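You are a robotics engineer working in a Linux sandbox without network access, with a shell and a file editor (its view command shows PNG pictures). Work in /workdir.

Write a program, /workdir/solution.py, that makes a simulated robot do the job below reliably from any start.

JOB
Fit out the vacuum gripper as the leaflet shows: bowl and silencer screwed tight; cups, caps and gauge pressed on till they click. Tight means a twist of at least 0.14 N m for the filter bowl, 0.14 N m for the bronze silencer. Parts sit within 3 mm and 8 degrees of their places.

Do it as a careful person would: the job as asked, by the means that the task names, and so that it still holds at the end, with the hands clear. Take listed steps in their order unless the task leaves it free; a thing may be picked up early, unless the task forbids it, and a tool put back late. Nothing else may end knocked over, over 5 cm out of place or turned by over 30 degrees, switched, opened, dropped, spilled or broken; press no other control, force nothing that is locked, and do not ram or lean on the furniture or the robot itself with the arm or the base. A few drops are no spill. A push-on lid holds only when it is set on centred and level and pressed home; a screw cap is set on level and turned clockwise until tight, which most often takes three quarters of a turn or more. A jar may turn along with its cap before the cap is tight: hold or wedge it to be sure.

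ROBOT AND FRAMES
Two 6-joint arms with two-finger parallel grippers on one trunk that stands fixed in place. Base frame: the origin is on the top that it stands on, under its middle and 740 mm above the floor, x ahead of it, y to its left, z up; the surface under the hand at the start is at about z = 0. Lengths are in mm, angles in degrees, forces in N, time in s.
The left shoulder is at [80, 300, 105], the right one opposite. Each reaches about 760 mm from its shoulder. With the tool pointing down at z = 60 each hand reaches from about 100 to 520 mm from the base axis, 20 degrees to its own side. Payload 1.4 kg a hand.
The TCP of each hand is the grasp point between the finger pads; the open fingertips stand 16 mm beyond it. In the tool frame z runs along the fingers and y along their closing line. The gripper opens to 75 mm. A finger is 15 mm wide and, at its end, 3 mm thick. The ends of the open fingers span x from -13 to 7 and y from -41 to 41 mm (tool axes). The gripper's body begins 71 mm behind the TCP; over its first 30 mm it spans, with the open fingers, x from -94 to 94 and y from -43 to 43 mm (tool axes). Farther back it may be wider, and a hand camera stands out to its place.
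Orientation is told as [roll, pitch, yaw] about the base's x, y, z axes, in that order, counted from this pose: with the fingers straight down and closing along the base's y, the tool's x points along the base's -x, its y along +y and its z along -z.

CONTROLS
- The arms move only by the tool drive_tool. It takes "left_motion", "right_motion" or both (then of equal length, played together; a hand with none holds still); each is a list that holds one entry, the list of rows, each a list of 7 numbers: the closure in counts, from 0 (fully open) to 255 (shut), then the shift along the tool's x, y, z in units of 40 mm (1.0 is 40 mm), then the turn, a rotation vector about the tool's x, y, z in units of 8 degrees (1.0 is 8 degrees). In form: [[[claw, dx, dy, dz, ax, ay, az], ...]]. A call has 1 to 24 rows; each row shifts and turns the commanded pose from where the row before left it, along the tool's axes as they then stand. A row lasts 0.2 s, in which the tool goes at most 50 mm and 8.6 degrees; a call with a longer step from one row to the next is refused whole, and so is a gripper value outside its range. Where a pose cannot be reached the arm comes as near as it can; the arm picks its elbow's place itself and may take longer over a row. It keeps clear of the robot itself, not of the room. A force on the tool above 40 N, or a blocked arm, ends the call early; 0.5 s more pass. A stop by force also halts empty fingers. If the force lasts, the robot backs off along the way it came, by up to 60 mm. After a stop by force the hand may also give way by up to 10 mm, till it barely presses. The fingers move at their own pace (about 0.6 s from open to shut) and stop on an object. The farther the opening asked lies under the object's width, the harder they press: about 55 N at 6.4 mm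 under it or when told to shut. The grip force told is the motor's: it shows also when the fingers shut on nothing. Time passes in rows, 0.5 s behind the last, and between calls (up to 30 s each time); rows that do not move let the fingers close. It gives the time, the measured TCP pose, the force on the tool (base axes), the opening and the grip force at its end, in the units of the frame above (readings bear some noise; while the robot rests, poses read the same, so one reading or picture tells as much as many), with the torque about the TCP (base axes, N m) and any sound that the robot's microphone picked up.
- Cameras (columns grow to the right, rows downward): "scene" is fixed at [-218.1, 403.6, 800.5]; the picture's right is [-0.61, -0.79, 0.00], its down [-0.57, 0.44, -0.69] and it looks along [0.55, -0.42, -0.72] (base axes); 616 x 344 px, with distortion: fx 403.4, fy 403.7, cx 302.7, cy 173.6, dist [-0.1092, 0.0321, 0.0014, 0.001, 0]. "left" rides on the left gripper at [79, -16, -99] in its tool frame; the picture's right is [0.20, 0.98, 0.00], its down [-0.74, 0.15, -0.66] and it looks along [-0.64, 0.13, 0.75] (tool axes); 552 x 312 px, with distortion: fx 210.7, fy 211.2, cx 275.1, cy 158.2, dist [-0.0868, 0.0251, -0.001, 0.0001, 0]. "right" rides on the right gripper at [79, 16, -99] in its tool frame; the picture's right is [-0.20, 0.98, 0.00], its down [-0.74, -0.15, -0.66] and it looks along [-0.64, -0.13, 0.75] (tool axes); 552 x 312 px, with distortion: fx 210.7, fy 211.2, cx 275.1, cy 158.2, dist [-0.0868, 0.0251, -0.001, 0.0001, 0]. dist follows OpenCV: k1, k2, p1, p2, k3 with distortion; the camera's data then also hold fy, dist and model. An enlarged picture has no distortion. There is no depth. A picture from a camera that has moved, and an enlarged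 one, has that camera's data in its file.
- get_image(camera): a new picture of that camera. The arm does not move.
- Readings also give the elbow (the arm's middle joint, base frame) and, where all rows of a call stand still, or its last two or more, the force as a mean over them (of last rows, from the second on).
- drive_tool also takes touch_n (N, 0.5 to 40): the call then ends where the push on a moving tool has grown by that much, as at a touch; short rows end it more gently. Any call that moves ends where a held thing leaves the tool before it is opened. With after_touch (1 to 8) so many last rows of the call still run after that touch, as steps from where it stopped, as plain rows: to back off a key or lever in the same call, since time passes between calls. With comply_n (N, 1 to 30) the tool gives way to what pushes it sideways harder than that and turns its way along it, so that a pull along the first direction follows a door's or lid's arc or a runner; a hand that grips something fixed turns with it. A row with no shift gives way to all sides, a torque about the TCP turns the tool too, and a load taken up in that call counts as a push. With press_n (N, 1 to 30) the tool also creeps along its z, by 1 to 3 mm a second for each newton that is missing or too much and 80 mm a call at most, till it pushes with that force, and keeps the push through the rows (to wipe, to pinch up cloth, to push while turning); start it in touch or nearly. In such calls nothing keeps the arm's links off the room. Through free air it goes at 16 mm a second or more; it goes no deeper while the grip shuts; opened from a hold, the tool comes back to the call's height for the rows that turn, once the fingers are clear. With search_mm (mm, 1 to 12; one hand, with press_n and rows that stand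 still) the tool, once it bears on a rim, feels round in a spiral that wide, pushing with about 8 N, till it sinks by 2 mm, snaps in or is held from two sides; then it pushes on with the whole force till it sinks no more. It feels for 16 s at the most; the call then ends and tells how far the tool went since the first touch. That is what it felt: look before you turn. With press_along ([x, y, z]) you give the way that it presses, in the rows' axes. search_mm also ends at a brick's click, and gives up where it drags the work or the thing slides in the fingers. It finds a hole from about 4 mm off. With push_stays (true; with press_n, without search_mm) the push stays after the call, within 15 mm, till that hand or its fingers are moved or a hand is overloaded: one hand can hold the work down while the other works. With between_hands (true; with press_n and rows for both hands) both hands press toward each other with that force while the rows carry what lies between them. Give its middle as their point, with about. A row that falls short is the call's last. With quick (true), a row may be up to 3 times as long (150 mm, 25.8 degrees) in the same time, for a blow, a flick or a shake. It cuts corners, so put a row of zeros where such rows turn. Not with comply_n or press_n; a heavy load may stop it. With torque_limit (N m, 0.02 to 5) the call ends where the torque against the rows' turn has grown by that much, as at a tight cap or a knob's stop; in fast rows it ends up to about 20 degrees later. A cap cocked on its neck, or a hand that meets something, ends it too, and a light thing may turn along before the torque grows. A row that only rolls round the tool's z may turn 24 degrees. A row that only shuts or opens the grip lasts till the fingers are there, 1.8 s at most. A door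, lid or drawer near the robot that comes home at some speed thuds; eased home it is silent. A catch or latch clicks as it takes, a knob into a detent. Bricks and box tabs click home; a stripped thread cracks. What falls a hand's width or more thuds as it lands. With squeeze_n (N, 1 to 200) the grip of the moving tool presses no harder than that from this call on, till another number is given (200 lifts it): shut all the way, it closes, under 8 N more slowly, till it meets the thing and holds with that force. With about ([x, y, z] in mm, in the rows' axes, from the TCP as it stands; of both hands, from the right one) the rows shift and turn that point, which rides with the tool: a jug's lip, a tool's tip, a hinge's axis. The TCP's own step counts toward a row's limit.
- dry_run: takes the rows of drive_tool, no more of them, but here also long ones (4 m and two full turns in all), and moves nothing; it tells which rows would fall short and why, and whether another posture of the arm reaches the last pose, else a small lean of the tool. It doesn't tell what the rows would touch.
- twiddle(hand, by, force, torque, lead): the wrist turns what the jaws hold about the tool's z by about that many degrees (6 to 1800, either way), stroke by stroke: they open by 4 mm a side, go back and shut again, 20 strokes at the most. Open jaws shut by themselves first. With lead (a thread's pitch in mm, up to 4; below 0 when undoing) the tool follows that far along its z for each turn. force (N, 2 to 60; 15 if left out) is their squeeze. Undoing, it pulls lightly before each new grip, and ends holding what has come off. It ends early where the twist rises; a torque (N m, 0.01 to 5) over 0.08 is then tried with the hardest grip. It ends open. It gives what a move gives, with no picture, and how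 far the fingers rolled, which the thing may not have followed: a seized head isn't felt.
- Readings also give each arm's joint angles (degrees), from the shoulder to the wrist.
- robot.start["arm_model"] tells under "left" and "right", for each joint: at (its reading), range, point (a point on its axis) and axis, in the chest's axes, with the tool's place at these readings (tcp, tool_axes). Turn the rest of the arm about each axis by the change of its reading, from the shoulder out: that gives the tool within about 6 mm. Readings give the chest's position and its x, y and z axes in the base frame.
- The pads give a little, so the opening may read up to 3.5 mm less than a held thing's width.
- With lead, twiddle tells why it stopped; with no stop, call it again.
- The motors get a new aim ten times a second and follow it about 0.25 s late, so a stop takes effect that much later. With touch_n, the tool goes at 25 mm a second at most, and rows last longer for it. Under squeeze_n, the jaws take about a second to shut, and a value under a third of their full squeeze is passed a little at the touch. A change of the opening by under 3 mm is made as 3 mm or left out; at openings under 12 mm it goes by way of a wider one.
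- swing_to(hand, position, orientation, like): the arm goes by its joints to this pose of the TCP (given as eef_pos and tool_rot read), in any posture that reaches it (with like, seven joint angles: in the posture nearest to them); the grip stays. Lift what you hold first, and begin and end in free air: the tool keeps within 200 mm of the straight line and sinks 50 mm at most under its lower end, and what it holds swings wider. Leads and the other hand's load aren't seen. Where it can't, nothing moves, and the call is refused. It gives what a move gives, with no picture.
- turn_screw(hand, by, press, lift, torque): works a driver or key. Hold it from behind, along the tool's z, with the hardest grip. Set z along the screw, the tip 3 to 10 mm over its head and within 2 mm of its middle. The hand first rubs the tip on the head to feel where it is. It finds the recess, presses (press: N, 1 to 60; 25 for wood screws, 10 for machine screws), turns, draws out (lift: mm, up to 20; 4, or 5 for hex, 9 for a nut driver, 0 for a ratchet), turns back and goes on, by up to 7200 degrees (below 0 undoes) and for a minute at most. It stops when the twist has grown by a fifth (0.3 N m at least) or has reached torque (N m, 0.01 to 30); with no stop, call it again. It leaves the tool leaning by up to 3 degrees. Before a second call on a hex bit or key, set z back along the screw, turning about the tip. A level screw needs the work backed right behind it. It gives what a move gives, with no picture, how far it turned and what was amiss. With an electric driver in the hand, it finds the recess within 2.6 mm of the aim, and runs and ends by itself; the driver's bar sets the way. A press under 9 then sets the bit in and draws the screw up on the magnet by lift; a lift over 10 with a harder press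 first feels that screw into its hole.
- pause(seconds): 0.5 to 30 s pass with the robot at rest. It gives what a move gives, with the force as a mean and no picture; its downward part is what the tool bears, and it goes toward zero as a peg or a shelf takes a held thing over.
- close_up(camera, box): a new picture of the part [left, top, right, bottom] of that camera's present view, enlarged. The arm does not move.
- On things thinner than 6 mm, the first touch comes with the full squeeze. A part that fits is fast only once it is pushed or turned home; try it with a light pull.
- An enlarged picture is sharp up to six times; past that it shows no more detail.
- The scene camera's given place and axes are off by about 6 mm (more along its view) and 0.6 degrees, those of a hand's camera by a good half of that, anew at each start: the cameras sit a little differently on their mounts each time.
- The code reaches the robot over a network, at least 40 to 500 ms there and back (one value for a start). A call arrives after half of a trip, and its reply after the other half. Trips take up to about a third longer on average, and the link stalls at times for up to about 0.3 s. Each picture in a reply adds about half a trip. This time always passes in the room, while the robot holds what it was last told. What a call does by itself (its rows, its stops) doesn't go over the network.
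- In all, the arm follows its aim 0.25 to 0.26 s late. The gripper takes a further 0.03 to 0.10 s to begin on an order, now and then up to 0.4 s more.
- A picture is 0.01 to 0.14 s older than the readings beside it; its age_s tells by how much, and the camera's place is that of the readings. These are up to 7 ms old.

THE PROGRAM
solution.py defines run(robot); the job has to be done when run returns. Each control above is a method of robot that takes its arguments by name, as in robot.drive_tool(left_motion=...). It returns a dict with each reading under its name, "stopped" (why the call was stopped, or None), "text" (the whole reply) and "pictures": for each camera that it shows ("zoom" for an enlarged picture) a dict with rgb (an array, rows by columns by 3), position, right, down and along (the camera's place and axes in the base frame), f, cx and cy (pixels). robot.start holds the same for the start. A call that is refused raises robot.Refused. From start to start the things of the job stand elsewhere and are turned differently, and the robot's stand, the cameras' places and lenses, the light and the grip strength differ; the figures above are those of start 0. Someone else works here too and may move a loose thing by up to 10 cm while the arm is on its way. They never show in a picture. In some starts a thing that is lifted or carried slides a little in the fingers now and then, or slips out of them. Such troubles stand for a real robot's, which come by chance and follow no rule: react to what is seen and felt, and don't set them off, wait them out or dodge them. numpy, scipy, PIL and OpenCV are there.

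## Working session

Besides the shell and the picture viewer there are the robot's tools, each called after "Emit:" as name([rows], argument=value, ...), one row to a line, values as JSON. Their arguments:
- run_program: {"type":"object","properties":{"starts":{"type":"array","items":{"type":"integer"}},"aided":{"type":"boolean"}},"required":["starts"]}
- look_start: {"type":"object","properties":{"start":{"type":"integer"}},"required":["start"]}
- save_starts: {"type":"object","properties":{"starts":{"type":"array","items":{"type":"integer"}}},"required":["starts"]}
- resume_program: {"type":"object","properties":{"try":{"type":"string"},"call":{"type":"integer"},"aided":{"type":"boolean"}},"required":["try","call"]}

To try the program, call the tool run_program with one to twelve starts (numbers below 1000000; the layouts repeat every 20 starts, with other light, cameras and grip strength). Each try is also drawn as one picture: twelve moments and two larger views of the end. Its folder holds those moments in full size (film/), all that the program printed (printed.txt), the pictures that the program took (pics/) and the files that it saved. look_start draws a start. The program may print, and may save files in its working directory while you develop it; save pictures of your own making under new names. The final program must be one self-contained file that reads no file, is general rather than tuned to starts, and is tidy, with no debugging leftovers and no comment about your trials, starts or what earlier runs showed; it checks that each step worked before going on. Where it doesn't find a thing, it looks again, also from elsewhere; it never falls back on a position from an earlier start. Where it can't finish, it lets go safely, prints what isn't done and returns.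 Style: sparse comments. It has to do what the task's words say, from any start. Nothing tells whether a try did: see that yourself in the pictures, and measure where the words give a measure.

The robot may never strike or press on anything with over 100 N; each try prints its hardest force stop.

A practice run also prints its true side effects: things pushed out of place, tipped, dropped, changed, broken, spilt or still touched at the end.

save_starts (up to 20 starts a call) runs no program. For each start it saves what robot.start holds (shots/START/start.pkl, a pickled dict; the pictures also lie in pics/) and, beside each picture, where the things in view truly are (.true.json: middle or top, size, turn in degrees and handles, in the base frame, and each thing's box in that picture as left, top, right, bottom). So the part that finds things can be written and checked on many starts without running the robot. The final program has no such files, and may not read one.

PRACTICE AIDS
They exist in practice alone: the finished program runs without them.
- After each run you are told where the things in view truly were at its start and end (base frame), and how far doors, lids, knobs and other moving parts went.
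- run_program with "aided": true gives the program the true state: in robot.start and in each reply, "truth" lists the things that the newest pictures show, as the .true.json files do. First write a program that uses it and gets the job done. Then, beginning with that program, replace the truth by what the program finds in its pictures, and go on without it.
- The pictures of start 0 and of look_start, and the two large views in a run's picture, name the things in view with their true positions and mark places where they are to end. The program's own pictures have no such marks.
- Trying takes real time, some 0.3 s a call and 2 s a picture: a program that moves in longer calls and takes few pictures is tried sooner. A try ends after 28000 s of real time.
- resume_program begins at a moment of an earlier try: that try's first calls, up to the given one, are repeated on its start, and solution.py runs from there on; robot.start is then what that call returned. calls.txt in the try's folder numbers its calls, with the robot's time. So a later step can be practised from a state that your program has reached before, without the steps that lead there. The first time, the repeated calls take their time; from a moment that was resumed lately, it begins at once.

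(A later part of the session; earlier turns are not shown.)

Emit:
run_program(starts=[124,125,126,127,128,129,130,131,132,133,134,135])

```text
start 124: the program ran to its end; ended at 1227 s after 857 calls; force stops 0; side effects: none; picture: runs/034_start124/film.png
truly, at the start (base frame, mm): spacer sleeve middle [267.0, -2.0, 13.0], turned -179.0 degrees; spacer sleeve middle [379.0, 130.0, 13.0], turned 175.0 degrees; spacer sleeve middle [343.0, 248.0, 13.0], turned 66.0 degrees; spacer sleeve middle [216.0, 78.0, 13.0], turned 47.0 degrees; ejector cartridge middle [485.0, -155.0, 22.0], turned 76.0 degrees; suction cup middle [286.0, 48.0, 18.0], turned -110.0 degrees; suction cup middle [219.0, -11.0, 18.0], turned -5.0 degrees; suction cup middle [451.0, 153.0, 18.0], turned 55.0 degrees; suction cup middle [495.0, -10.0, 18.0], turned -157.0 degrees; blanking cap middle [301.0, -45.0, 9.0], turned -138.0 degrees; blanking cap middle [561.0, -505.0, 9.0], turned -21.0 degrees; filter bowl middle [273.0, -99.0, 22.0], turned -175.0 degrees; bronze silencer middle [235.0, -375.0, 16.0], turned 179.0 degrees; vacuum gauge middle [344.0, -388.0, 38.0], turned -121.0 degrees; parts stand middle [356.0, -366.0, 17.0], turned -121.0 degrees; gripper leaflet middle [657.0, -79.0, 133.0], turned -93.0 degrees
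truly, at the end (base frame, mm): spacer sleeve middle [414.0, -155.0, 63.0], turned 151.0 degrees; spacer sleeve middle [356.0, -155.0, 63.0], turned 143.0 degrees; spacer sleeve middle [356.0, -45.0, 63.0], turned 24.0 degrees; spacer sleeve middle [414.0, -45.0, 63.0], turned 25.0 degrees; filter element middle [385.0, 18.0, 69.0], turned 45.0 degrees; suction cup middle [414.0, -155.0, 93.0], turned 118.0 degrees; suction cup middle [414.0, -45.0, 93.0], turned -36.0 degrees; suction cup middle [356.0, -45.0, 93.0], turned 39.0 degrees; suction cup middle [356.0, -155.0, 93.0], turned 163.0 degrees; blanking cap middle [414.0, -100.0, 59.0], turned -9.0 degrees; blanking cap middle [356.0, -100.0, 59.0], turned 39.0 degrees; filter bowl middle [385.0, 18.0, 68.0], turned -117.0 degrees; bronze silencer middle [413.0, -215.0, 69.0], turned 0.0 degrees; vacuum gauge middle [355.0, -215.0, 61.0], turned 178.0 degrees; parts stand middle [356.0, -366.0, 17.0], turned -121.0 degrees
All parts are fitted.

start 125: the program ran to its end; ended at 1293 s after 899 calls; force stops 0; side effects: none; picture: runs/034_start125/film.png
truly, at the start (base frame, mm): spacer sleeve middle [256.0, 188.0, 13.0], turned 66.0 degrees; spacer sleeve middle [165.0, 193.0, 13.0], turned 135.0 degrees; spacer sleeve middle [481.0, -21.0, 13.0], turned 159.0 degrees; spacer sleeve middle [264.0, 296.0, 13.0], turned -62.0 degrees; filter element middle [128.0, -200.0, 13.0], turned -167.0 degrees; ejector cartridge middle [403.0, -367.0, 22.0], turned 170.0 degrees; suction cup middle [196.0, -28.0, 18.0], turned 124.0 degrees; suction cup middle [317.0, 181.0, 18.0], turned -138.0 degrees; suction cup middle [439.0, 360.0, 18.0], turned 140.0 degrees; suction cup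 middle [492.0, 141.0, 18.0], turned -140.0 degrees; blanking cap middle [429.0, -459.0, 9.0], turned 15.0 degrees; blanking cap middle [308.0, -148.0, 9.0], turned 23.0 degrees; filter bowl middle [342.0, -211.0, 22.0], turned 87.0 degrees; bronze silencer middle [271.0, -272.0, 16.0], turned 117.0 degrees; vacuum gauge middle [442.0, -293.0, 38.0], turned -103.0 degrees; parts stand middle [447.0, -269.0, 17.0], turned -103.0 degrees
truly, at the end (base frame, mm): spacer sleeve middle [414.0, -55.0, 63.0], turned 123.0 degrees; spacer sleeve middle [356.0, -55.0, 63.0], turned -143.0 degrees; filter element middle [384.0, 118.0, 69.0], turned -51.0 degrees; suction cup middle [414.0, 55.0, 93.0], turned 166.0 degrees; suction cup middle [356.0, -55.0, 93.0], turned -118.0 degrees; suction cup middle [414.0, -55.0, 93.0], turned 83.0 degrees; suction cup middle [356.0, 55.0, 93.0], turned -121.0 degrees; blanking cap middle [414.0, 0.0, 59.0], turned 73.0 degrees; blanking cap middle [356.0, 0.0, 59.0], turned 50.0 degrees; filter bowl middle [385.0, 118.0, 68.0], turned -146.0 degrees; bronze silencer middle [413.0, -115.0, 69.0], turned -81.0 degrees; vacuum gauge middle [355.0, -115.0, 61.0], turned -164.0 degrees; parts stand middle [447.0, -269.0, 17.0], turned -103.0 degrees
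filter element: the fingers met something
silencer: stopped on the way
sleeve: no free way
All parts are fitted.

start 126: the program ran to its end; ended at 1419 s after 970 calls; force stops 0; side effects: none; picture: runs/034_start126/film.png
truly, at the start (base frame, mm): spacer sleeve middle [193.0, 179.0, 13.0], turned -65.0 degrees; spacer sleeve middle [473.0, 114.0, 13.0], turned -70.0 degrees; spacer sleeve middle [492.0, -174.0, 13.0], turned -164.0 degrees; spacer sleeve middle [503.0, 166.0, 13.0], turned -31.0 degrees; filter element middle [130.0, -421.0, 13.0], turned -28.0 degrees; ejector cartridge middle [256.0, -238.0, 22.0], turned -100.0 degrees; suction cup middle [226.0, -41.0, 18.0], turned 41.0 degrees; suction cup middle [483.0, 19.0, 18.0], turned -72.0 degrees; suction cup middle [399.0, 126.0, 18.0], turned -10.0 degrees; suction cup middle [225.0, 90.0, 18.0], turned 57.0 degrees; filter bowl middle [475.0, -239.0, 22.0], turned 124.0 degrees; bronze silencer middle [508.0, -332.0, 16.0], turned 67.0 degrees; vacuum gauge middle [423.0, -378.0, 38.0], turned -91.0 degrees; parts stand middle [424.0, -353.0, 17.0], turned -91.0 degrees; gripper leaflet middle [665.0, -209.0, 133.0], turned -92.0 degrees
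truly, at the end (base frame, mm): spacer sleeve middle [414.0, -45.0, 63.0], turned -102.0 degrees; spacer sleeve middle [356.0, -45.0, 63.0], turned -97.0 degrees; spacer sleeve middle [414.0, -155.0, 63.0], turned -149.0 degrees; spacer sleeve middle [356.0, -155.0, 63.0], turned -47.0 degrees; filter element middle [385.0, 19.0, 69.0], turned 106.0 degrees; suction cup middle [356.0, -155.0, 93.0], turned -61.0 degrees; suction cup middle [356.0, -45.0, 93.0], turned -56.0 degrees; suction cup middle [414.0, -155.0, 93.0], turned -28.0 degrees; suction cup middle [414.0, -45.0, 93.0], turned 31.0 degrees; blanking cap middle [356.0, -100.0, 59.0], turned 145.0 degrees; blanking cap middle [414.0, -100.0, 59.0], turned -134.0 degrees; filter bowl middle [385.0, 18.0, 68.0], turned -64.0 degrees; bronze silencer middle [413.0, -215.0, 69.0], turned 20.0 degrees; vacuum gauge middle [355.0, -215.0, 61.0], turned 12.0 degrees; parts stand middle [424.0, -353.0, 17.0], turned -91.0 degrees
cup: it is not in the fingers
cup: no room for that grasp
All parts are fitted.

start 127: the program ran to its end; ended at 1229 s after 821 calls; force stops 0; side effects: none; picture: runs/034_start127/film.png
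truly, at the start (base frame, mm): spacer sleeve middle [288.0, -116.0, 13.0], turned 127.0 degrees; spacer sleeve middle [491.0, 145.0, 13.0], turned 138.0 degrees; spacer sleeve middle [200.0, 4.0, 13.0], turned -5.0 degrees; spacer sleeve middle [515.0, 28.0, 13.0], turned -67.0 degrees; filter element middle [511.0, -58.0, 13.0], turned -18.0 degrees; ejector cartridge middle [487.0, -249.0, 22.0], turned -62.0 degrees; suction cup middle [464.0, 216.0, 18.0], turned 6.0 degrees; suction cup middle [290.0, 279.0, 18.0], turned 12.0 degrees; suction cup middle [191.0, 75.0, 18.0], turned 103.0 degrees; suction cup middle [336.0, 184.0, 18.0], turned 47.0 degrees; blanking cap middle [201.0, -247.0, 9.0], turned 151.0 degrees; blanking cap middle [196.0, -83.0, 9.0], turned -137.0 degrees; filter bowl middle [349.0, -190.0, 22.0], turned -127.0 degrees; bronze silencer middle [437.0, -351.0, 16.0], turned -3.0 degrees; vacuum gauge middle [518.0, -173.0, 38.0], turned -65.0 degrees; parts stand middle [508.0, -151.0, 17.0], turned -65.0 degrees
truly, at the end (base frame, mm): spacer sleeve middle [414.0, -55.0, 63.0], turned 145.0 degrees; spacer sleeve middle [356.0, 55.0, 63.0], turned 128.0 degrees; spacer sleeve middle [414.0, 55.0, 63.0], turned 25.0 degrees; spacer sleeve middle [356.0, -55.0, 63.0], turned -56.0 degrees; filter element middle [385.0, 118.0, 69.0], turned -19.0 degrees; suction cup middle [414.0, -55.0, 93.0], turned -34.0 degrees; suction cup middle [356.0, 55.0, 93.0], turned -11.0 degrees; suction cup middle [414.0, 55.0, 93.0], turned 122.0 degrees; suction cup middle [356.0, -55.0, 93.0], turned 85.0 degrees; blanking cap middle [356.0, 0.0, 59.0], turned -143.0 degrees; blanking cap middle [414.0, 0.0, 59.0], turned -48.0 degrees; filter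 bowl middle [385.0, 118.0, 68.0], turned 102.0 degrees; bronze silencer middle [413.0, -115.0, 69.0], turned -98.0 degrees; vacuum gauge middle [355.0, -115.0, 61.0], turned -177.0 degrees
All parts are fitted.

start 128: the program ran to its end; ended at 1237 s after 851 calls; force stops 0; side effects: none; picture: runs/034_start128/film.png
truly, at the start (base frame, mm): spacer sleeve middle [462.0, 116.0, 13.0], turned 148.0 degrees; spacer sleeve middle [297.0, 151.0, 13.0], turned 84.0 degrees; spacer sleeve middle [512.0, -12.0, 13.0], turned 75.0 degrees; spacer sleeve middle [169.0, 138.0, 13.0], turned 66.0 degrees; filter element middle [509.0, -99.0, 13.0], turned -101.0 degrees; ejector cartridge middle [168.0, -427.0, 22.0], turned -143.0 degrees; suction cup middle [445.0, 220.0, 18.0], turned 170.0 degrees; suction cup middle [353.0, 70.0, 18.0], turned -99.0 degrees; suction cup middle [283.0, -117.0, 18.0], turned 22.0 degrees; suction cup middle [210.0, -113.0, 18.0], turned 176.0 degrees; blanking cap middle [474.0, -156.0, 9.0], turned 63.0 degrees; blanking cap middle [327.0, -309.0, 9.0], turned 11.0 degrees; filter bowl middle [407.0, -315.0, 22.0], turned -179.0 degrees; bronze silencer middle [510.0, -369.0, 16.0], turned 63.0 degrees; vacuum gauge middle [497.0, -283.0, 38.0], turned -106.0 degrees; parts stand middle [504.0, -259.0, 17.0], turned -106.0 degrees
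truly, at the end (base frame, mm): spacer sleeve middle [356.0, -45.0, 63.0], turned 117.0 degrees; spacer sleeve middle [356.0, -156.0, 63.0], turned 64.0 degrees; spacer sleeve middle [414.0, -45.0, 63.0], turned 22.0 degrees; filter element middle [384.0, 18.0, 69.0], turned -72.0 degrees; suction cup middle [356.0, -45.0, 93.0], turned 150.0 degrees; suction cup middle [356.0, -155.0, 93.0], turned 141.0 degrees; suction cup middle [414.0, -155.0, 93.0], turned 63.0 degrees; suction cup middle [414.0, -45.0, 93.0], turned 44.0 degrees; blanking cap middle [356.0, -100.0, 59.0], turned 135.0 degrees; blanking cap middle [414.0, -100.0, 59.0], turned 33.0 degrees; filter bowl middle [385.0, 18.0, 68.0], turned -98.0 degrees; bronze silencer middle [413.0, -215.0, 69.0], turned -25.0 degrees; vacuum gauge middle [355.0, -215.0, 61.0], turned -116.0 degrees; parts stand middle [504.0, -259.0, 17.0], turned -106.0 degrees
cap: it is no longer where it was
silencer: it is not in the fingers
cup: it has turned in the fingers
All parts are fitted.

start 129: the program ran to its end; ended at 1219 s after 802 calls; force stops 0; side effects: none; picture: runs/034_start129/film.png
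truly, at the start (base frame, mm): spacer sleeve middle [215.0, -115.0, 13.0], turned -49.0 degrees; spacer sleeve middle [392.0, 159.0, 13.0], turned 129.0 degrees; spacer sleeve middle [230.0, -35.0, 13.0], turned -159.0 degrees; spacer sleeve middle [278.0, -119.0, 13.0], turned -121.0 degrees; filter element middle [393.0, -341.0, 13.0], turned -161.0 degrees; ejector cartridge middle [338.0, -339.0, 22.0], turned -172.0 degrees; suction cup middle [322.0, 156.0, 18.0], turned -124.0 degrees; suction cup middle [490.0, 332.0, 18.0], turned 23.0 degrees; suction cup middle [523.0, -26.0, 18.0], turned 65.0 degrees; suction cup middle [375.0, 330.0, 18.0], turned -106.0 degrees; blanking cap middle [241.0, 91.0, 9.0], turned -171.0 degrees; blanking cap middle [509.0, -339.0, 9.0], turned 103.0 degrees; filter bowl middle [370.0, -234.0, 22.0], turned -119.0 degrees; bronze silencer middle [348.0, -408.0, 16.0], turned -20.0 degrees; vacuum gauge middle [477.0, -247.0, 38.0], turned -99.0 degrees; parts stand middle [480.0, -223.0, 17.0], turned -99.0 degrees
truly, at the end (base frame, mm): spacer sleeve middle [414.0, -105.0, 63.0], turned -66.0 degrees; spacer sleeve middle [414.0, 5.0, 63.0], turned 110.0 degrees; spacer sleeve middle [356.0, 5.0, 63.0], turned -139.0 degrees; spacer sleeve middle [356.0, -106.0, 63.0], turned -170.0 degrees; filter element middle [384.0, 68.0, 69.0], turned -101.0 degrees; suction cup middle [414.0, -105.0, 93.0], turned -146.0 degrees; suction cup middle [356.0, 5.0, 93.0], turned -6.0 degrees; suction cup middle [356.0, -105.0, 93.0], turned 27.0 degrees; suction cup middle [414.0, 5.0, 93.0], turned -149.0 degrees; blanking cap middle [414.0, -50.0, 59.0], turned 158.0 degrees; blanking cap middle [356.0, -50.0, 59.0], turned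 145.0 degrees; filter bowl middle [385.0, 68.0, 68.0], turned 34.0 degrees; bronze silencer middle [413.0, -165.0, 69.0], turned -12.0 degrees; vacuum gauge middle [355.0, -165.0, 61.0], turned 4.0 degrees; parts stand middle [480.0, -223.0, 17.0], turned -99.0 degrees
filter bowl: it is no longer where it was
All parts are fitted.

start 130: the program ran to its end; ended at 1316 s after 748 calls; force stops 0; side effects: none; picture: runs/034_start130/film.png
truly, at the start (base frame, mm): spacer sleeve middle [62.0, 138.0, 13.0], turned 29.0 degrees; spacer sleeve middle [563.0, 376.0, 13.0], turned 22.0 degrees; spacer sleeve middle [477.0, 179.0, 13.0], turned -112.0 degrees; spacer sleeve middle [305.0, 490.0, 13.0], turned 46.0 degrees; filter element middle [436.0, -69.0, 13.0], turned 131.0 degrees; ejector cartridge middle [442.0, 28.0, 22.0], turned 2.0 degrees; suction cup middle [473.0, 272.0, 18.0], turned 174.0 degrees; suction cup middle [150.0, 180.0, 18.0], turned -180.0 degrees; suction cup middle [262.0, 211.0, 18.0], turned 163.0 degrees; suction cup middle [228.0, 327.0, 18.0], turned 180.0 degrees; blanking cap middle [259.0, -258.0, 9.0], turned 178.0 degrees; blanking cap middle [481.0, 66.0, 9.0], turned 69.0 degrees; filter bowl middle [402.0, -346.0, 22.0], turned -2.0 degrees; bronze silencer middle [316.0, -267.0, 16.0], turned 162.0 degrees; vacuum gauge middle [418.0, -189.0, 38.0], turned -89.0 degrees; parts stand middle [418.0, -164.0, 17.0], turned -89.0 degrees
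truly, at the end (base frame, mm): spacer sleeve middle [364.0, -5.0, 63.0], turned 53.0 degrees; spacer sleeve middle [306.0, -5.0, 63.0], turned -34.0 degrees; spacer sleeve middle [306.0, 105.0, 63.0], turned -67.0 degrees; spacer sleeve middle [364.0, 105.0, 63.0], turned -30.0 degrees; filter element middle [336.0, 168.0, 69.0], turned -168.0 degrees; ejector cartridge middle [363.0, -65.0, 50.0], turned -25.0 degrees; suction cup middle [364.0, -5.0, 93.0], turned 131.0 degrees; suction cup middle [306.0, 105.0, 93.0], turned 62.0 degrees; suction cup middle [306.0, -5.0, 93.0], turned 174.0 degrees; suction cup middle [364.0, 105.0, 93.0], turned 103.0 degrees; blanking cap middle [306.0, 50.0, 59.0], turned -120.0 degrees; blanking cap middle [364.0, 50.0, 59.0], turned 80.0 degrees; filter bowl middle [335.0, 168.0, 68.0], turned -130.0 degrees; bronze silencer middle [363.0, -65.0, 69.0], turned -101.0 degrees; vacuum gauge middle [305.0, -65.0, 61.0], turned -175.0 degrees; parts stand middle [418.0, -164.0, 17.0], turned -89.0 degrees
All parts are fitted.

start 131: the program ran to its end; ended at 1374 s after 1009 calls; force stops 0; side effects: none; picture: runs/034_start131/film.png
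truly, at the start (base frame, mm): spacer sleeve middle [217.0, 35.0, 13.0], turned 154.0 degrees; spacer sleeve middle [505.0, 348.0, 13.0], turned 35.0 degrees; spacer sleeve middle [358.0, 278.0, 13.0], turned 25.0 degrees; spacer sleeve middle [488.0, 279.0, 13.0], turned 0.0 degrees; filter element middle [304.0, 165.0, 13.0], turned 141.0 degrees; ejector cartridge middle [256.0, 138.0, 22.0], turned -26.0 degrees; suction cup middle [515.0, 482.0, 18.0], turned 164.0 degrees; suction cup middle [177.0, 231.0, 18.0], turned -147.0 degrees; suction cup middle [267.0, 246.0, 18.0], turned 129.0 degrees; suction cup middle [506.0, 115.0, 18.0], turned 63.0 degrees; blanking cap middle [492.0, 63.0, 9.0], turned -114.0 degrees; blanking cap middle [481.0, -269.0, 9.0], turned 5.0 degrees; filter bowl middle [136.0, -214.0, 22.0], turned -21.0 degrees; bronze silencer middle [339.0, -270.0, 16.0], turned -99.0 degrees; vacuum gauge middle [355.0, -154.0, 38.0], turned -99.0 degrees; parts stand middle [359.0, -130.0, 17.0], turned -99.0 degrees
truly, at the end (base frame, mm): spacer sleeve middle [414.0, 155.0, 63.0], turned -164.0 degrees; spacer sleeve middle [356.0, 155.0, 63.0], turned 8.0 degrees; spacer sleeve middle [356.0, 45.0, 63.0], turned 21.0 degrees; spacer sleeve middle [414.0, 45.0, 63.0], turned -16.0 degrees; filter element middle [386.0, 218.0, 69.0], turned 132.0 degrees; suction cup middle [356.0, 45.0, 93.0], turned 135.0 degrees; suction cup middle [414.0, 45.0, 93.0], turned 172.0 degrees; suction cup middle [414.0, 155.0, 93.0], turned 126.0 degrees; suction cup middle [356.0, 155.0, 93.0], turned 55.0 degrees; blanking cap middle [414.0, 100.0, 59.0], turned -125.0 degrees; blanking cap middle [356.0, 100.0, 59.0], turned 44.0 degrees; filter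 bowl middle [385.0, 218.0, 68.0], turned -121.0 degrees; bronze silencer middle [413.0, -15.0, 69.0], turned -110.0 degrees; vacuum gauge middle [355.0, -15.0, 61.0], turned -159.0 degrees; parts stand middle [358.0, -130.0, 17.0], turned -100.0 degrees
cup: it does not go on
All parts are fitted.

start 132: the program ran to its end; ended at 1260 s after 894 calls; force stops 0; side effects: none; picture: runs/034_start132/film.png
truly, at the start (base frame, mm): spacer sleeve middle [514.0, -161.0, 13.0], turned -135.0 degrees; spacer sleeve middle [260.0, 10.0, 13.0], turned 177.0 degrees; spacer sleeve middle [344.0, 252.0, 13.0], turned -127.0 degrees; spacer sleeve middle [320.0, 114.0, 13.0], turned 25.0 degrees; filter element middle [441.0, -502.0, 13.0], turned 174.0 degrees; ejector cartridge middle [231.0, -39.0, 22.0], turned -153.0 degrees; suction cup middle [532.0, 141.0, 18.0], turned 93.0 degrees; suction cup middle [181.0, 28.0, 18.0], turned -94.0 degrees; suction cup middle [241.0, 75.0, 18.0], turned -23.0 degrees; suction cup middle [276.0, 195.0, 18.0], turned -55.0 degrees; blanking cap middle [255.0, -208.0, 9.0], turned -4.0 degrees; filter bowl middle [501.0, -285.0, 22.0], turned -30.0 degrees; bronze silencer middle [509.0, -427.0, 16.0], turned -103.0 degrees; vacuum gauge middle [405.0, -346.0, 38.0], turned -74.0 degrees; parts stand middle [398.0, -322.0, 17.0], turned -74.0 degrees; gripper leaflet middle [675.0, -158.0, 133.0], turned -90.0 degrees
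truly, at the end (base frame, mm): spacer sleeve middle [414.0, -45.0, 63.0], turned 178.0 degrees; spacer sleeve middle [356.0, -155.0, 63.0], turned -174.0 degrees; spacer sleeve middle [414.0, -155.0, 63.0], turned -12.0 degrees; filter element middle [385.0, 18.0, 69.0], turned -117.0 degrees; suction cup middle [356.0, -155.0, 93.0], turned -16.0 degrees; suction cup middle [414.0, -45.0, 93.0], turned -133.0 degrees; suction cup middle [414.0, -155.0, 93.0], turned -56.0 degrees; suction cup middle [356.0, -45.0, 93.0], turned -65.0 degrees; blanking cap middle [414.0, -100.0, 59.0], turned -20.0 degrees; blanking cap middle [356.0, -100.0, 59.0], turned -37.0 degrees; filter bowl middle [385.0, 18.0, 68.0], turned 39.0 degrees; bronze silencer middle [413.0, -215.0, 69.0], turned -6.0 degrees; vacuum gauge middle [355.0, -215.0, 61.0], turned 16.0 degrees; parts stand middle [398.0, -322.0, 17.0], turned -74.0 degrees
cap: it is no longer where it was
cap: no free way
cap: no free way
silencer: no room for that grasp
All parts are fitted.

start 133: the program ran to its end; ended at 1274 s after 893 calls; force stops 0; side effects: none; picture: runs/034_start133/film.png
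truly, at the start (base frame, mm): spacer sleeve middle [538.0, -36.0, 13.0], turned 36.0 degrees; spacer sleeve middle [304.0, 96.0, 13.0], turned -52.0 degrees; spacer sleeve middle [228.0, 21.0, 13.0], turned 127.0 degrees; spacer sleeve middle [473.0, 90.0, 13.0], turned -97.0 degrees; filter element middle [333.0, -575.0, 13.0], turned 68.0 degrees; suction cup middle [325.0, 205.0, 18.0], turned -28.0 degrees; suction cup middle [371.0, 312.0, 18.0], turned -38.0 degrees; suction cup middle [266.0, -246.0, 18.0], turned -71.0 degrees; suction cup middle [161.0, 199.0, 18.0], turned 54.0 degrees; blanking cap middle [555.0, -357.0, 9.0], turned 14.0 degrees; blanking cap middle [129.0, -149.0, 9.0], turned 163.0 degrees; filter bowl middle [453.0, -317.0, 22.0], turned 68.0 degrees; bronze silencer middle [446.0, -420.0, 16.0], turned 96.0 degrees; vacuum gauge middle [312.0, -362.0, 38.0], turned -111.0 degrees; parts stand middle [321.0, -338.0, 17.0], turned -111.0 degrees; gripper leaflet middle [680.0, -125.0, 133.0], turned -89.0 degrees
truly, at the end (base frame, mm): spacer sleeve middle [356.0, -155.0, 63.0], turned 11.0 degrees; spacer sleeve middle [414.0, -155.0, 63.0], turned -90.0 degrees; spacer sleeve middle [356.0, -45.0, 63.0], turned -121.0 degrees; filter element middle [385.0, 18.0, 69.0], turned 152.0 degrees; suction cup middle [356.0, -45.0, 93.0], turned -26.0 degrees; suction cup middle [356.0, -155.0, 93.0], turned -85.0 degrees; suction cup middle [414.0, -45.0, 93.0], turned -53.0 degrees; suction cup middle [414.0, -155.0, 93.0], turned 28.0 degrees; blanking cap middle [356.0, -100.0, 59.0], turned 48.0 degrees; blanking cap middle [414.0, -100.0, 59.0], turned 145.0 degrees; filter bowl middle [385.0, 18.0, 68.0], turned -179.0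 degrees; bronze silencer middle [413.0, -215.0, 69.0], turned -55.0 degrees; vacuum gauge middle [355.0, -215.0, 61.0], turned -158.0 degrees; parts stand middle [321.0, -338.0, 17.0], turned -111.0 degrees
sleeve: it is no longer where it was
All parts are fitted.

start 134: the program ran to its end; ended at 1487 s after 803 calls; force stops 0; side effects: none; picture: runs/034_start134/film.png
truly, at the start (base frame, mm): spacer sleeve middle [436.0, 264.0, 13.0], turned 28.0 degrees; spacer sleeve middle [487.0, 340.0, 13.0], turned -106.0 degrees; spacer sleeve middle [301.0, 4.0, 13.0], turned 56.0 degrees; spacer sleeve middle [474.0, 76.0, 13.0], turned 104.0 degrees; filter element middle [195.0, -4.0, 13.0], turned -106.0 degrees; ejector cartridge middle [525.0, -65.0, 22.0], turned 56.0 degrees; suction cup middle [231.0, 65.0, 18.0], turned -111.0 degrees; suction cup middle [306.0, 135.0, 18.0], turned -118.0 degrees; suction cup middle [466.0, -51.0, 18.0], turned -131.0 degrees; suction cup middle [155.0, 245.0, 18.0], turned -88.0 degrees; blanking cap middle [506.0, -175.0, 9.0], turned -155.0 degrees; filter bowl middle [199.0, -86.0, 22.0], turned -97.0 degrees; bronze silencer middle [206.0, -300.0, 16.0], turned 14.0 degrees; vacuum gauge middle [443.0, -297.0, 38.0], turned -126.0 degrees; parts stand middle [457.0, -276.0, 17.0], turned -126.0 degrees; gripper leaflet middle [665.0, 37.0, 133.0], turned -91.0 degrees
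truly, at the end (base frame, mm): spacer sleeve middle [414.0, 55.0, 63.0], turned 7.0 degrees; spacer sleeve middle [414.0, -55.0, 63.0], turned -148.0 degrees; spacer sleeve middle [356.0, 55.0, 63.0], turned 64.0 degrees; spacer sleeve middle [356.0, -55.0, 63.0], turned 55.0 degrees; filter element middle [385.0, 119.0, 69.0], turned -68.0 degrees; suction cup middle [414.0, 55.0, 93.0], turned -78.0 degrees; suction cup middle [414.0, -55.0, 93.0], turned -162.0 degrees; suction cup middle [356.0, -55.0, 93.0], turned -102.0 degrees; suction cup middle [356.0, 55.0, 93.0], turned 100.0 degrees; blanking cap middle [414.0, 0.0, 59.0], turned 67.0 degrees; blanking cap middle [356.0, 0.0, 59.0], turned -124.0 degrees; filter bowl middle [385.0, 118.0, 68.0], turned -38.0 degrees; bronze silencer middle [413.0, -115.0, 69.0], turned -47.0 degrees; vacuum gauge middle [355.0, -115.0, 61.0], turned -157.0 degrees; parts stand middle [457.0, -276.0, 17.0], turned -126.0 degrees
cap: it is no longer where it was
cup: no free way
cup: no free way
All parts are fitted.

start 135: the program ran to its end; ended at 1136 s after 760 calls; force stops 0; side effects: none; picture: runs/034_start135/film.png
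truly, at the start (base frame, mm): spacer sleeve middle [315.0, 415.0, 13.0], turned 5.0 degrees; spacer sleeve middle [397.0, 218.0, 13.0], turned -143.0 degrees; spacer sleeve middle [415.0, 284.0, 13.0], turned 11.0 degrees; spacer sleeve middle [542.0, 287.0, 13.0], turned 96.0 degrees; filter element middle [413.0, -205.0, 13.0], turned 113.0 degrees; ejector cartridge middle [210.0, -63.0, 22.0], turned -18.0 degrees; suction cup middle [143.0, 57.0, 18.0], turned 178.0 degrees; suction cup middle [225.0, 150.0, 18.0], turned 46.0 degrees; suction cup middle [315.0, 210.0, 18.0], turned -28.0 degrees; suction cup middle [463.0, 229.0, 18.0], turned -156.0 degrees; blanking cap middle [226.0, -358.0, 9.0], turned 108.0 degrees; blanking cap middle [452.0, -76.0, 9.0], turned -80.0 degrees; filter bowl middle [447.0, 8.0, 22.0], turned 90.0 degrees; bronze silencer middle [442.0, -373.0, 16.0], turned -161.0 degrees; vacuum gauge middle [312.0, -261.0, 38.0], turned -62.0 degrees; parts stand middle [300.0, -239.0, 17.0], turned -62.0 degrees
truly, at the end (base frame, mm): spacer sleeve middle [364.0, 55.0, 63.0], turned -52.0 degrees; spacer sleeve middle [306.0, 55.0, 63.0], turned -171.0 degrees; spacer sleeve middle [364.0, -55.0, 63.0], turned -37.0 degrees; spacer sleeve middle [306.0, -55.0, 63.0], turned 39.0 degrees; filter element middle [335.0, 118.0, 69.0], turned 154.0 degrees; suction cup middle [364.0, 55.0, 93.0], turned -150.0 degrees; suction cup middle [364.0, -55.0, 93.0], turned 8.0 degrees; suction cup middle [306.0, 55.0, 93.0], turned -35.0 degrees; suction cup middle [306.0, -55.0, 93.0], turned -165.0 degrees; blanking cap middle [364.0, 0.0, 59.0], turned -172.0 degrees; blanking cap middle [306.0, 0.0, 59.0], turned -79.0 degrees;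 filter bowl middle [335.0, 118.0, 68.0], turned 120.0 degrees; bronze silencer middle [363.0, -115.0, 69.0], turned 25.0 degrees; vacuum gauge middle [305.0, -115.0, 61.0], turned -1.0 degrees; parts stand middle [300.0, -239.0, 17.0], turned -63.0 degrees
All parts are fitted.
```

```bash
cd /workdir; ls runs/034_start125 runs/034_start125/film | head -40; ls runs/034_start125/pics | wc -l; head -c 1500 runs/034_start125/calls.txt; echo; grep -n -i 'stop\|block' runs/034_start1*/calls.txt | cut -c1-260 | head -40
```

```text
runs/034_start125:
calls.txt
film
film.png
pics
printed.txt
solution.py

runs/034_start125/film:
00_0s.png
01_46s.png
02_105s.png
03_148s.png
04_209s.png
05_299s.png
06_471s.png
07_646s.png
08_799s.png
09_934s.png
10_1156s.png
11_1293s.png
414
1 0.1 s close_up
2 0.7 s close_up
3 1.8 s dry_run
4 4.6 s drive_tool
5 4.8 s dry_run
6 10.2 s drive_tool
7 11.4 s drive_tool
8 11.5 s close_up
9 17.2 s dry_run
10 22.1 s drive_tool
11 22.2 s close_up
12 23.4 s dry_run
13 26.2 s drive_tool
14 26.3 s close_up
15 27.1 s dry_run
16 31.2 s drive_tool
17 31.3 s close_up
18 32.6 s dry_run
19 37.2 s drive_tool
20 37.4 s dry_run
21 41.6 s drive_tool
22 41.7 s close_up
23 45.6 s dry_run
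24 48.4 s drive_tool
25 48.5 s close_up
26 49.4 s dry_run
27 53.6 s drive_tool
28 53.6 s close_up
29 55.3 s dry_run
30 59.2 s drive_tool
31 59.3 s close_up
32 61.1 s dry_run
33 64.9 s drive_tool
34 65.1 s dry_run
35 70.5 s drive_tool
36 71.2 s drive_tool
37 71.3 s close_up
38 71.7 s close_up
39 72.4 s close_up
40 73.8 s close_up
41 74.4 s dry_run
42 78.2 s drive_tool
43 78.2 s close_up
44 79.4 s close_up
45 80.1 s close_up
46 80.8 s close_up
47 81.9 s close_up
48 86.9 s close_up
49 89.3 s close_up
50 90.4 s close_up
51 91.2 s close_up
52 91.8 s dry_run
53 97.2 s drive_tool
54 99.6 s drive_tool
55 99.8 s dry_run
56 105.2 s drive_tool
57 106.0 s drive_tool
58 106.1 s close_up
59 106.6 s dry_run
60 112.1 s drive_tool
61 113.0 s drive_tool
62 113.2 s dry_run
63 117.0 s drive_tool
64 117.0 s close_up
65 118.1 s close_up
66 118.8 s close_up
67 119.0 s close_up
68 119.3 s close_up
69 119.6 s close_up
70 120.2 s close_up
71 120.8 s dry_run
72 123.4 s drive_tool
73 123.5 s close_up
74 124.3 s close_up
75 125.0 s close_up
76 126.3 s dry_run
77 131.6 s drive_tool
```

View /workdir/runs/034_start125/film.png

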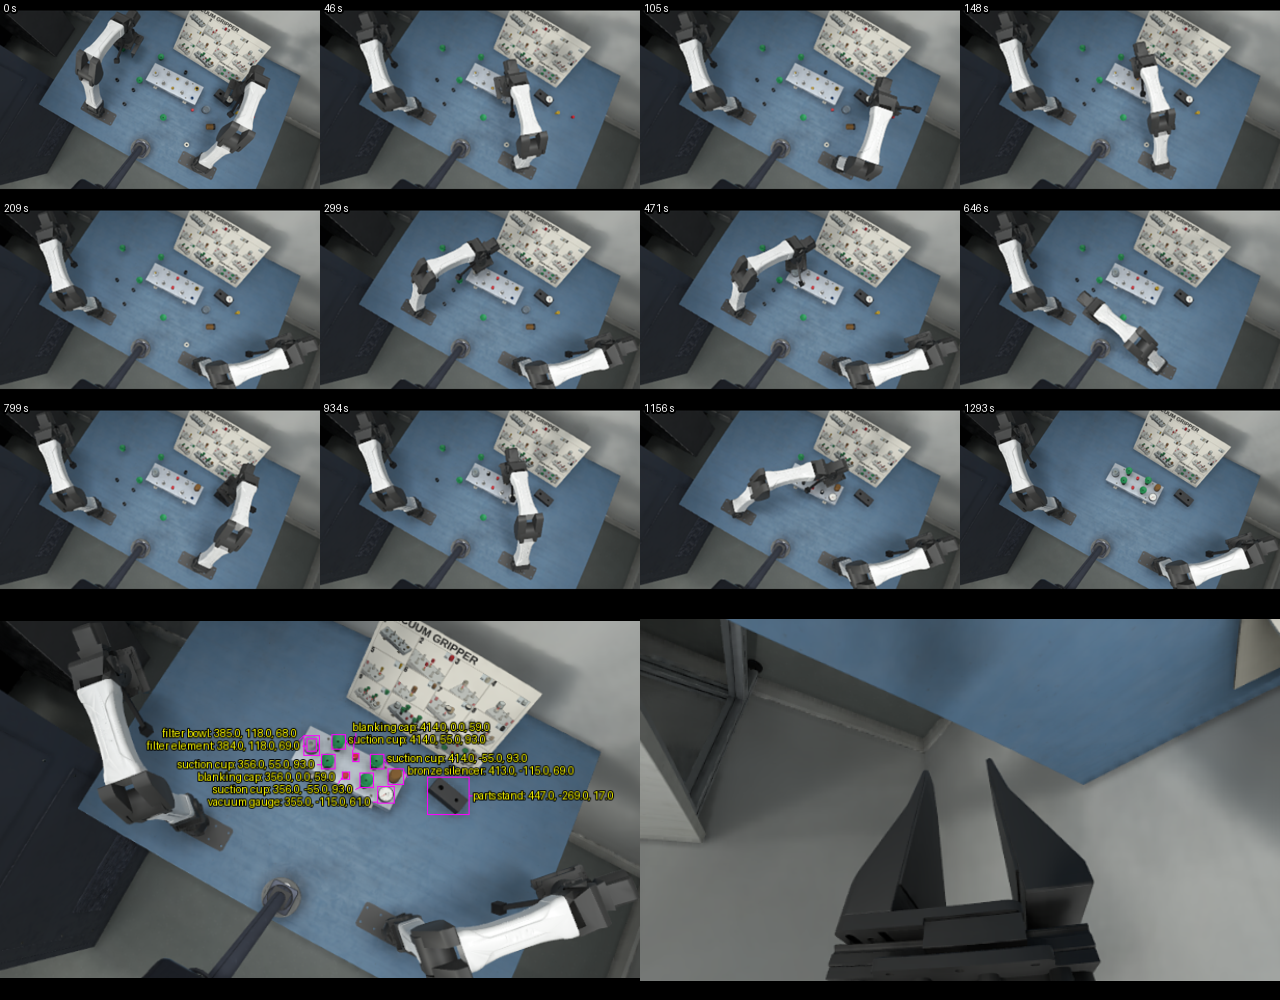

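```bash
cd /workdir; ls runs/034_start125/pics | sed -n '1,6p;200,206p;408,414p'; cat runs/034_start125/pics/$(ls runs/034_start125/pics | grep json | tail -1) | head -c 900; echo; cat runs/034_start125/printed.txt
```

```text
000_left.json
000_left.png
000_right.json
000_right.png
000_scene.json
000_scene.png
414_zoom.png
417_zoom.json
417_zoom.png
421_zoom.json
421_zoom.png
431_zoom.json
431_zoom.png
932_zoom.png
934_zoom.json
934_zoom.png
953_zoom.json
953_zoom.png
954_zoom.json
954_zoom.png
{"position": [260.0, -4.3, 201.7], "right": [0.321, 0.9441, -0.0752], "down": [0.4998, -0.1015, 0.8602], "along": [0.8045, -0.3137, -0.5044], "f": 502.4, "cx": 264.6, "cy": 303.5, "age_s": 0.034}
filter element: the fingers met something
silencer: stopped on the way
sleeve: no free way
All parts are fitted.
```

```bash
cd /workdir; cat > dev/t60.py <<'P'
import glob,sys,cv2,numpy as np
tiles=[]
for run in sorted(glob.glob(f'runs/{sys.argv[1]}*')):
    f=sorted(glob.glob(run+'/pics/*_zoom.png'),key=lambda p:int(p.split('/')[-1].split('_')[0]))[-int(sys.argv[2])]
    im=cv2.imread(f);im=(255*(im/255)**.75).astype(np.uint8);im=cv2.resize(im,(552,312));cv2.putText(im,run[-8:]+' '+f.split('/')[-1],(4,20),0,.6,(0,255,255),2);tiles.append(im)
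tiles+=[tiles[0]*0]*(-len(tiles)%3)
cv2.imwrite('/tmp/m.png',np.vstack([np.hstack(tiles[i:i+3]) for i in range(0,len(tiles),3)]))
P
python3 dev/t60.py 034 2
```

```text
(no output)
```

View /tmp/m.png

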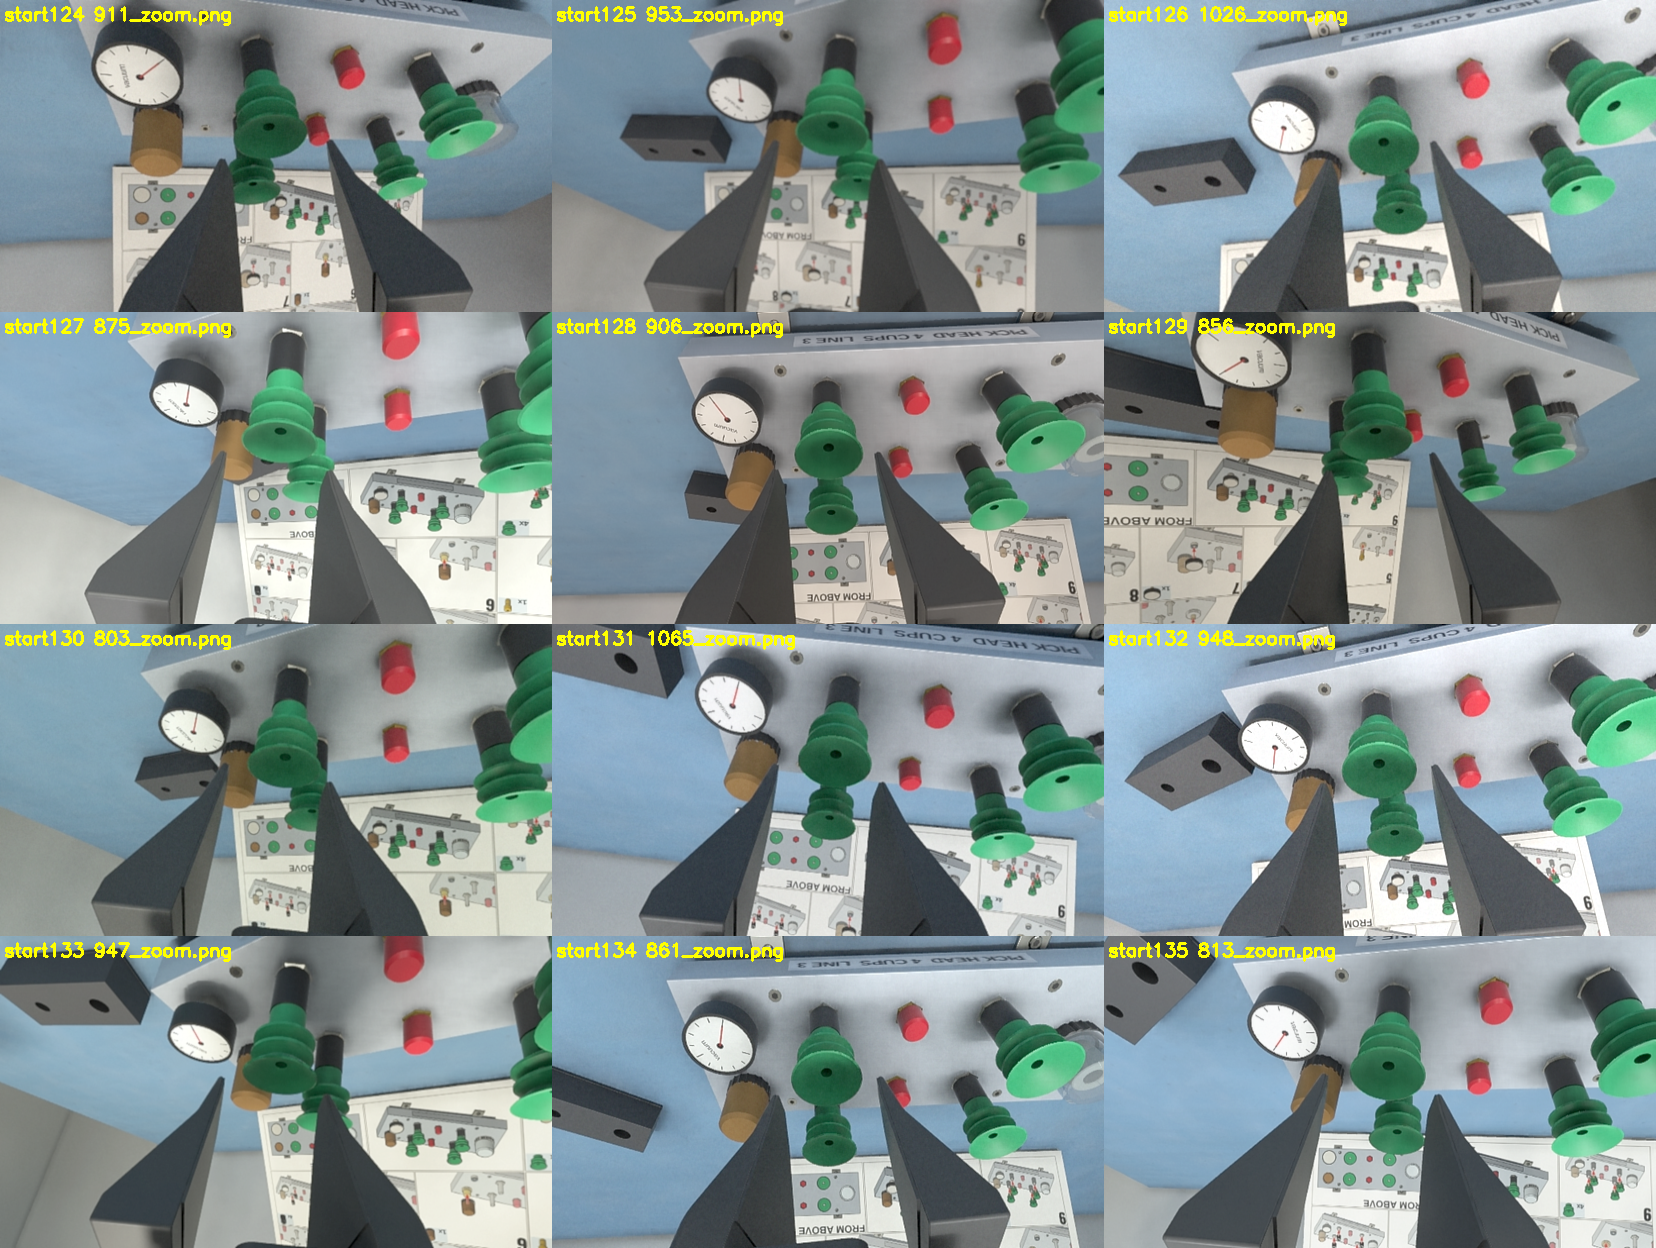

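```bash
cd /workdir; awk '$2>195 && $2<300' runs/034_start125/calls.txt | awk '{printf "%s:%s:%s ", $1,$2,substr($4,1,5)}'; echo; echo; awk '$2>560 && $2<720' runs/034_start125/calls.txt | awk '{printf "%s:%s:%s ", $1,$2,substr($4,1,5)}'; echo; ls runs/034_start125/pics | grep png | sed 's/_zoom.png//' | tr '\n' ' '
cat > dev/t61.py <<'P'
import glob,sys,cv2,numpy as np
run=sys.argv[1];a,b=map(float,sys.argv[2:4])
calls=[l.split() for l in open(f'runs/{run}/calls.txt')]
t=[(int(c[0]),float(c[1])) for c in calls if c[3]=='close_up']
fs=sorted(glob.glob(f'runs/{run}/pics/*_zoom.png'),key=lambda p:int(p.split('/')[-1].split('_')[0]))
print(len(t),len(fs))
tiles=[]
for (n,s),f in zip(t,fs):
    if a<=s<=b:
        im=cv2.imread(f);im=(255*(im/255)**.75).astype(np.uint8);im=cv2.resize(im,(368,208));cv2.putText(im,f'{n} {s}s '+f.split('/')[-1][:4],(4,20),0,.55,(0,255,255),2);tiles.append(im)
tiles+=[tiles[0]*0]*(-len(tiles)%4)
cv2.imwrite('/tmp/m.png',np.vstack([np.hstack(tiles[i:i+4]) for i in range(0,len(tiles),4)]))
P
python3 dev/t61.py 034_start125 195 300
```

```text
133:195.8:drive 134:196.9:drive 135:198.1:drive 136:199.3:drive 137:200.3:drive 138:201.9:drive 139:202.0:close 140:202.7:close 141:204.2:dry_r 142:209.2:drive 143:209.5:dry_r 144:214.9:drive 145:216.3:drive 146:216.4:close 147:218.2:drive 148:219.6:drive 149:220.4:drive 150:221.4:drive 151:223.4:drive 152:224.2:drive 153:224.9:dry_r 154:229.1:drive 155:229.1:close 156:230.0:close 157:231.8:dry_r 158:237.0:drive 159:237.2:dry_r 160:241.0:drive 161:241.0:close 162:243.7:drive 163:243.7:close 164:246.1:drive 165:247.7:drive 166:247.8:close 167:248.9:dry_r 168:252.5:drive 169:252.5:close 170:254.2:drive 171:255.4:drive 172:256.6:drive 173:257.8:drive 174:259.0:drive 175:260.0:drive 176:261.0:drive 177:262.8:drive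 178:263.7:dry_r 179:269.2:drive 180:270.0:drive 181:270.2:dry_r 182:275.4:drive 183:275.5:close 184:277.7:drive 185:277.9:close 186:279.4:drive 187:281.2:drive 188:282.8:drive 189:282.9:close 190:283.6:dry_r 191:286.8:drive 192:286.9:close 193:287.5:close 194:289.8:drive 195:289.8:close 196:291.4:drive 197:291.5:close 198:293.4:drive 199:293.5:close 200:295.3:drive 201:296.3:drive 202:297.3:drive 203:298.3:drive 204:299.3:drive 

372:561.8:drive 373:564.0:drive 374:564.1:close 375:565.9:drive 376:566.9:drive 377:568.5:drive 378:568.6:close 379:569.9:dry_r 380:571.4:drive 381:572.2:drive 382:573.0:drive 383:574.0:drive 384:574.9:drive 385:576.9:drive 386:577.8:dry_r 387:580.7:drive 388:580.7:close 389:581.8:close 390:585.3:dry_r 391:590.8:drive 392:592.8:drive 393:593.0:dry_r 394:598.4:drive 395:600.6:drive 396:600.6:close 397:603.7:drive 398:605.5:drive 399:605.6:close 400:607.6:drive 401:609.2:drive 402:610.9:drive 403:611.0:close 404:612.9:dry_r 405:617.7:drive 406:617.8:close 407:619.6:drive 408:620.8:drive 409:622.0:drive 410:623.2:drive 411:624.4:drive 412:625.4:drive 413:626.4:drive 414:628.1:drive 415:629.0:dry_r 416:633.6:drive 417:633.8:dry_r 418:639.1:drive 419:640.1:drive 420:640.2:close 421:642.2:drive 422:644.0:drive 423:644.1:close 424:645.9:drive 425:646.9:drive 426:648.5:drive 427:648.6:close 428:649.5:dry_r 429:652.9:drive 430:652.9:close 431:653.6:close 432:655.5:drive 433:655.6:close 434:656.4:close 435:658.6:drive 436:658.7:close 437:660.6:drive 438:661.6:drive 439:662.6:drive 440:663.6:drive 441:664.6:drive 442:665.6:drive 443:666.6:drive 444:667.8:drive 445:673.3:drive 446:674.3:drive 447:675.3:drive 448:680.8:drive 449:682.9:drive 450:683.0:close 451:685.3:drive 452:687.0:drive 453:688.0:drive 454:693.5:drive 455:695.7:drive 456:696.9:drive 457:697.8:drive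 458:703.3:drive 459:705.5:drive 460:705.5:close 461:708.1:drive 462:709.1:drive 463:710.1:drive 464:711.3:drive 465:712.3:drive 466:717.8:drive 
000_left.png 000_right.png 000_scene.png 001 002 009 013 017 021 027 031 035 039 047 048 049 050 054 055 056 057 058 059 061 062 063 072 079 080 082 083 084 085 086 089 090 091 098 101 105 108 110 112 128 129 132 134 140 143 144 147 149 151 164 165 172 182 183 189 191 194 198 213 215 219 223 224 226 228 230 249 250 256 258 262 266 281 283 289 292 293 296 298 300 312 326 337 353 365 376 377 382 385 388 391 392 394 409 410 414 417 421 431 432 440 443 447 451 465 468 473 476 477 479 480 482 497 507 520 532 544 556 557 561 564 567 570 571 573 590 591 597 600 605 608 609 611 626 627 638 641 645 648 649 651 675 676 681 684 688 691 692 694 712 713 718 721 725 728 729 731 749 750 756 759 764 767 768 770 779 780 782 794 801 814 815 818 821 824 827 828 830 832 842 846 851 863 864 867 870 875 878 879 881 899 902 908 918 919 922 925 928 931 932 934 953 954 204 204
```

```bash
cd /workdir; cp solution.py /tmp/final_034.py; cat > solution.py <<'P'
def run(robot):
    print(robot.start['text'][:1800])
P
python3 dev/t61.py 034_start125 210 232; cp /tmp/m.png /tmp/m1.png; python3 dev/t61.py 034_start125 555 583; python3 -c "
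import cv2,numpy as np
cv2.imwrite('/tmp/m.png',np.vstack([cv2.imread('/tmp/m1.png'),cv2.imread('/tmp/m.png')]))"
```

```text
204 204
204 204
```

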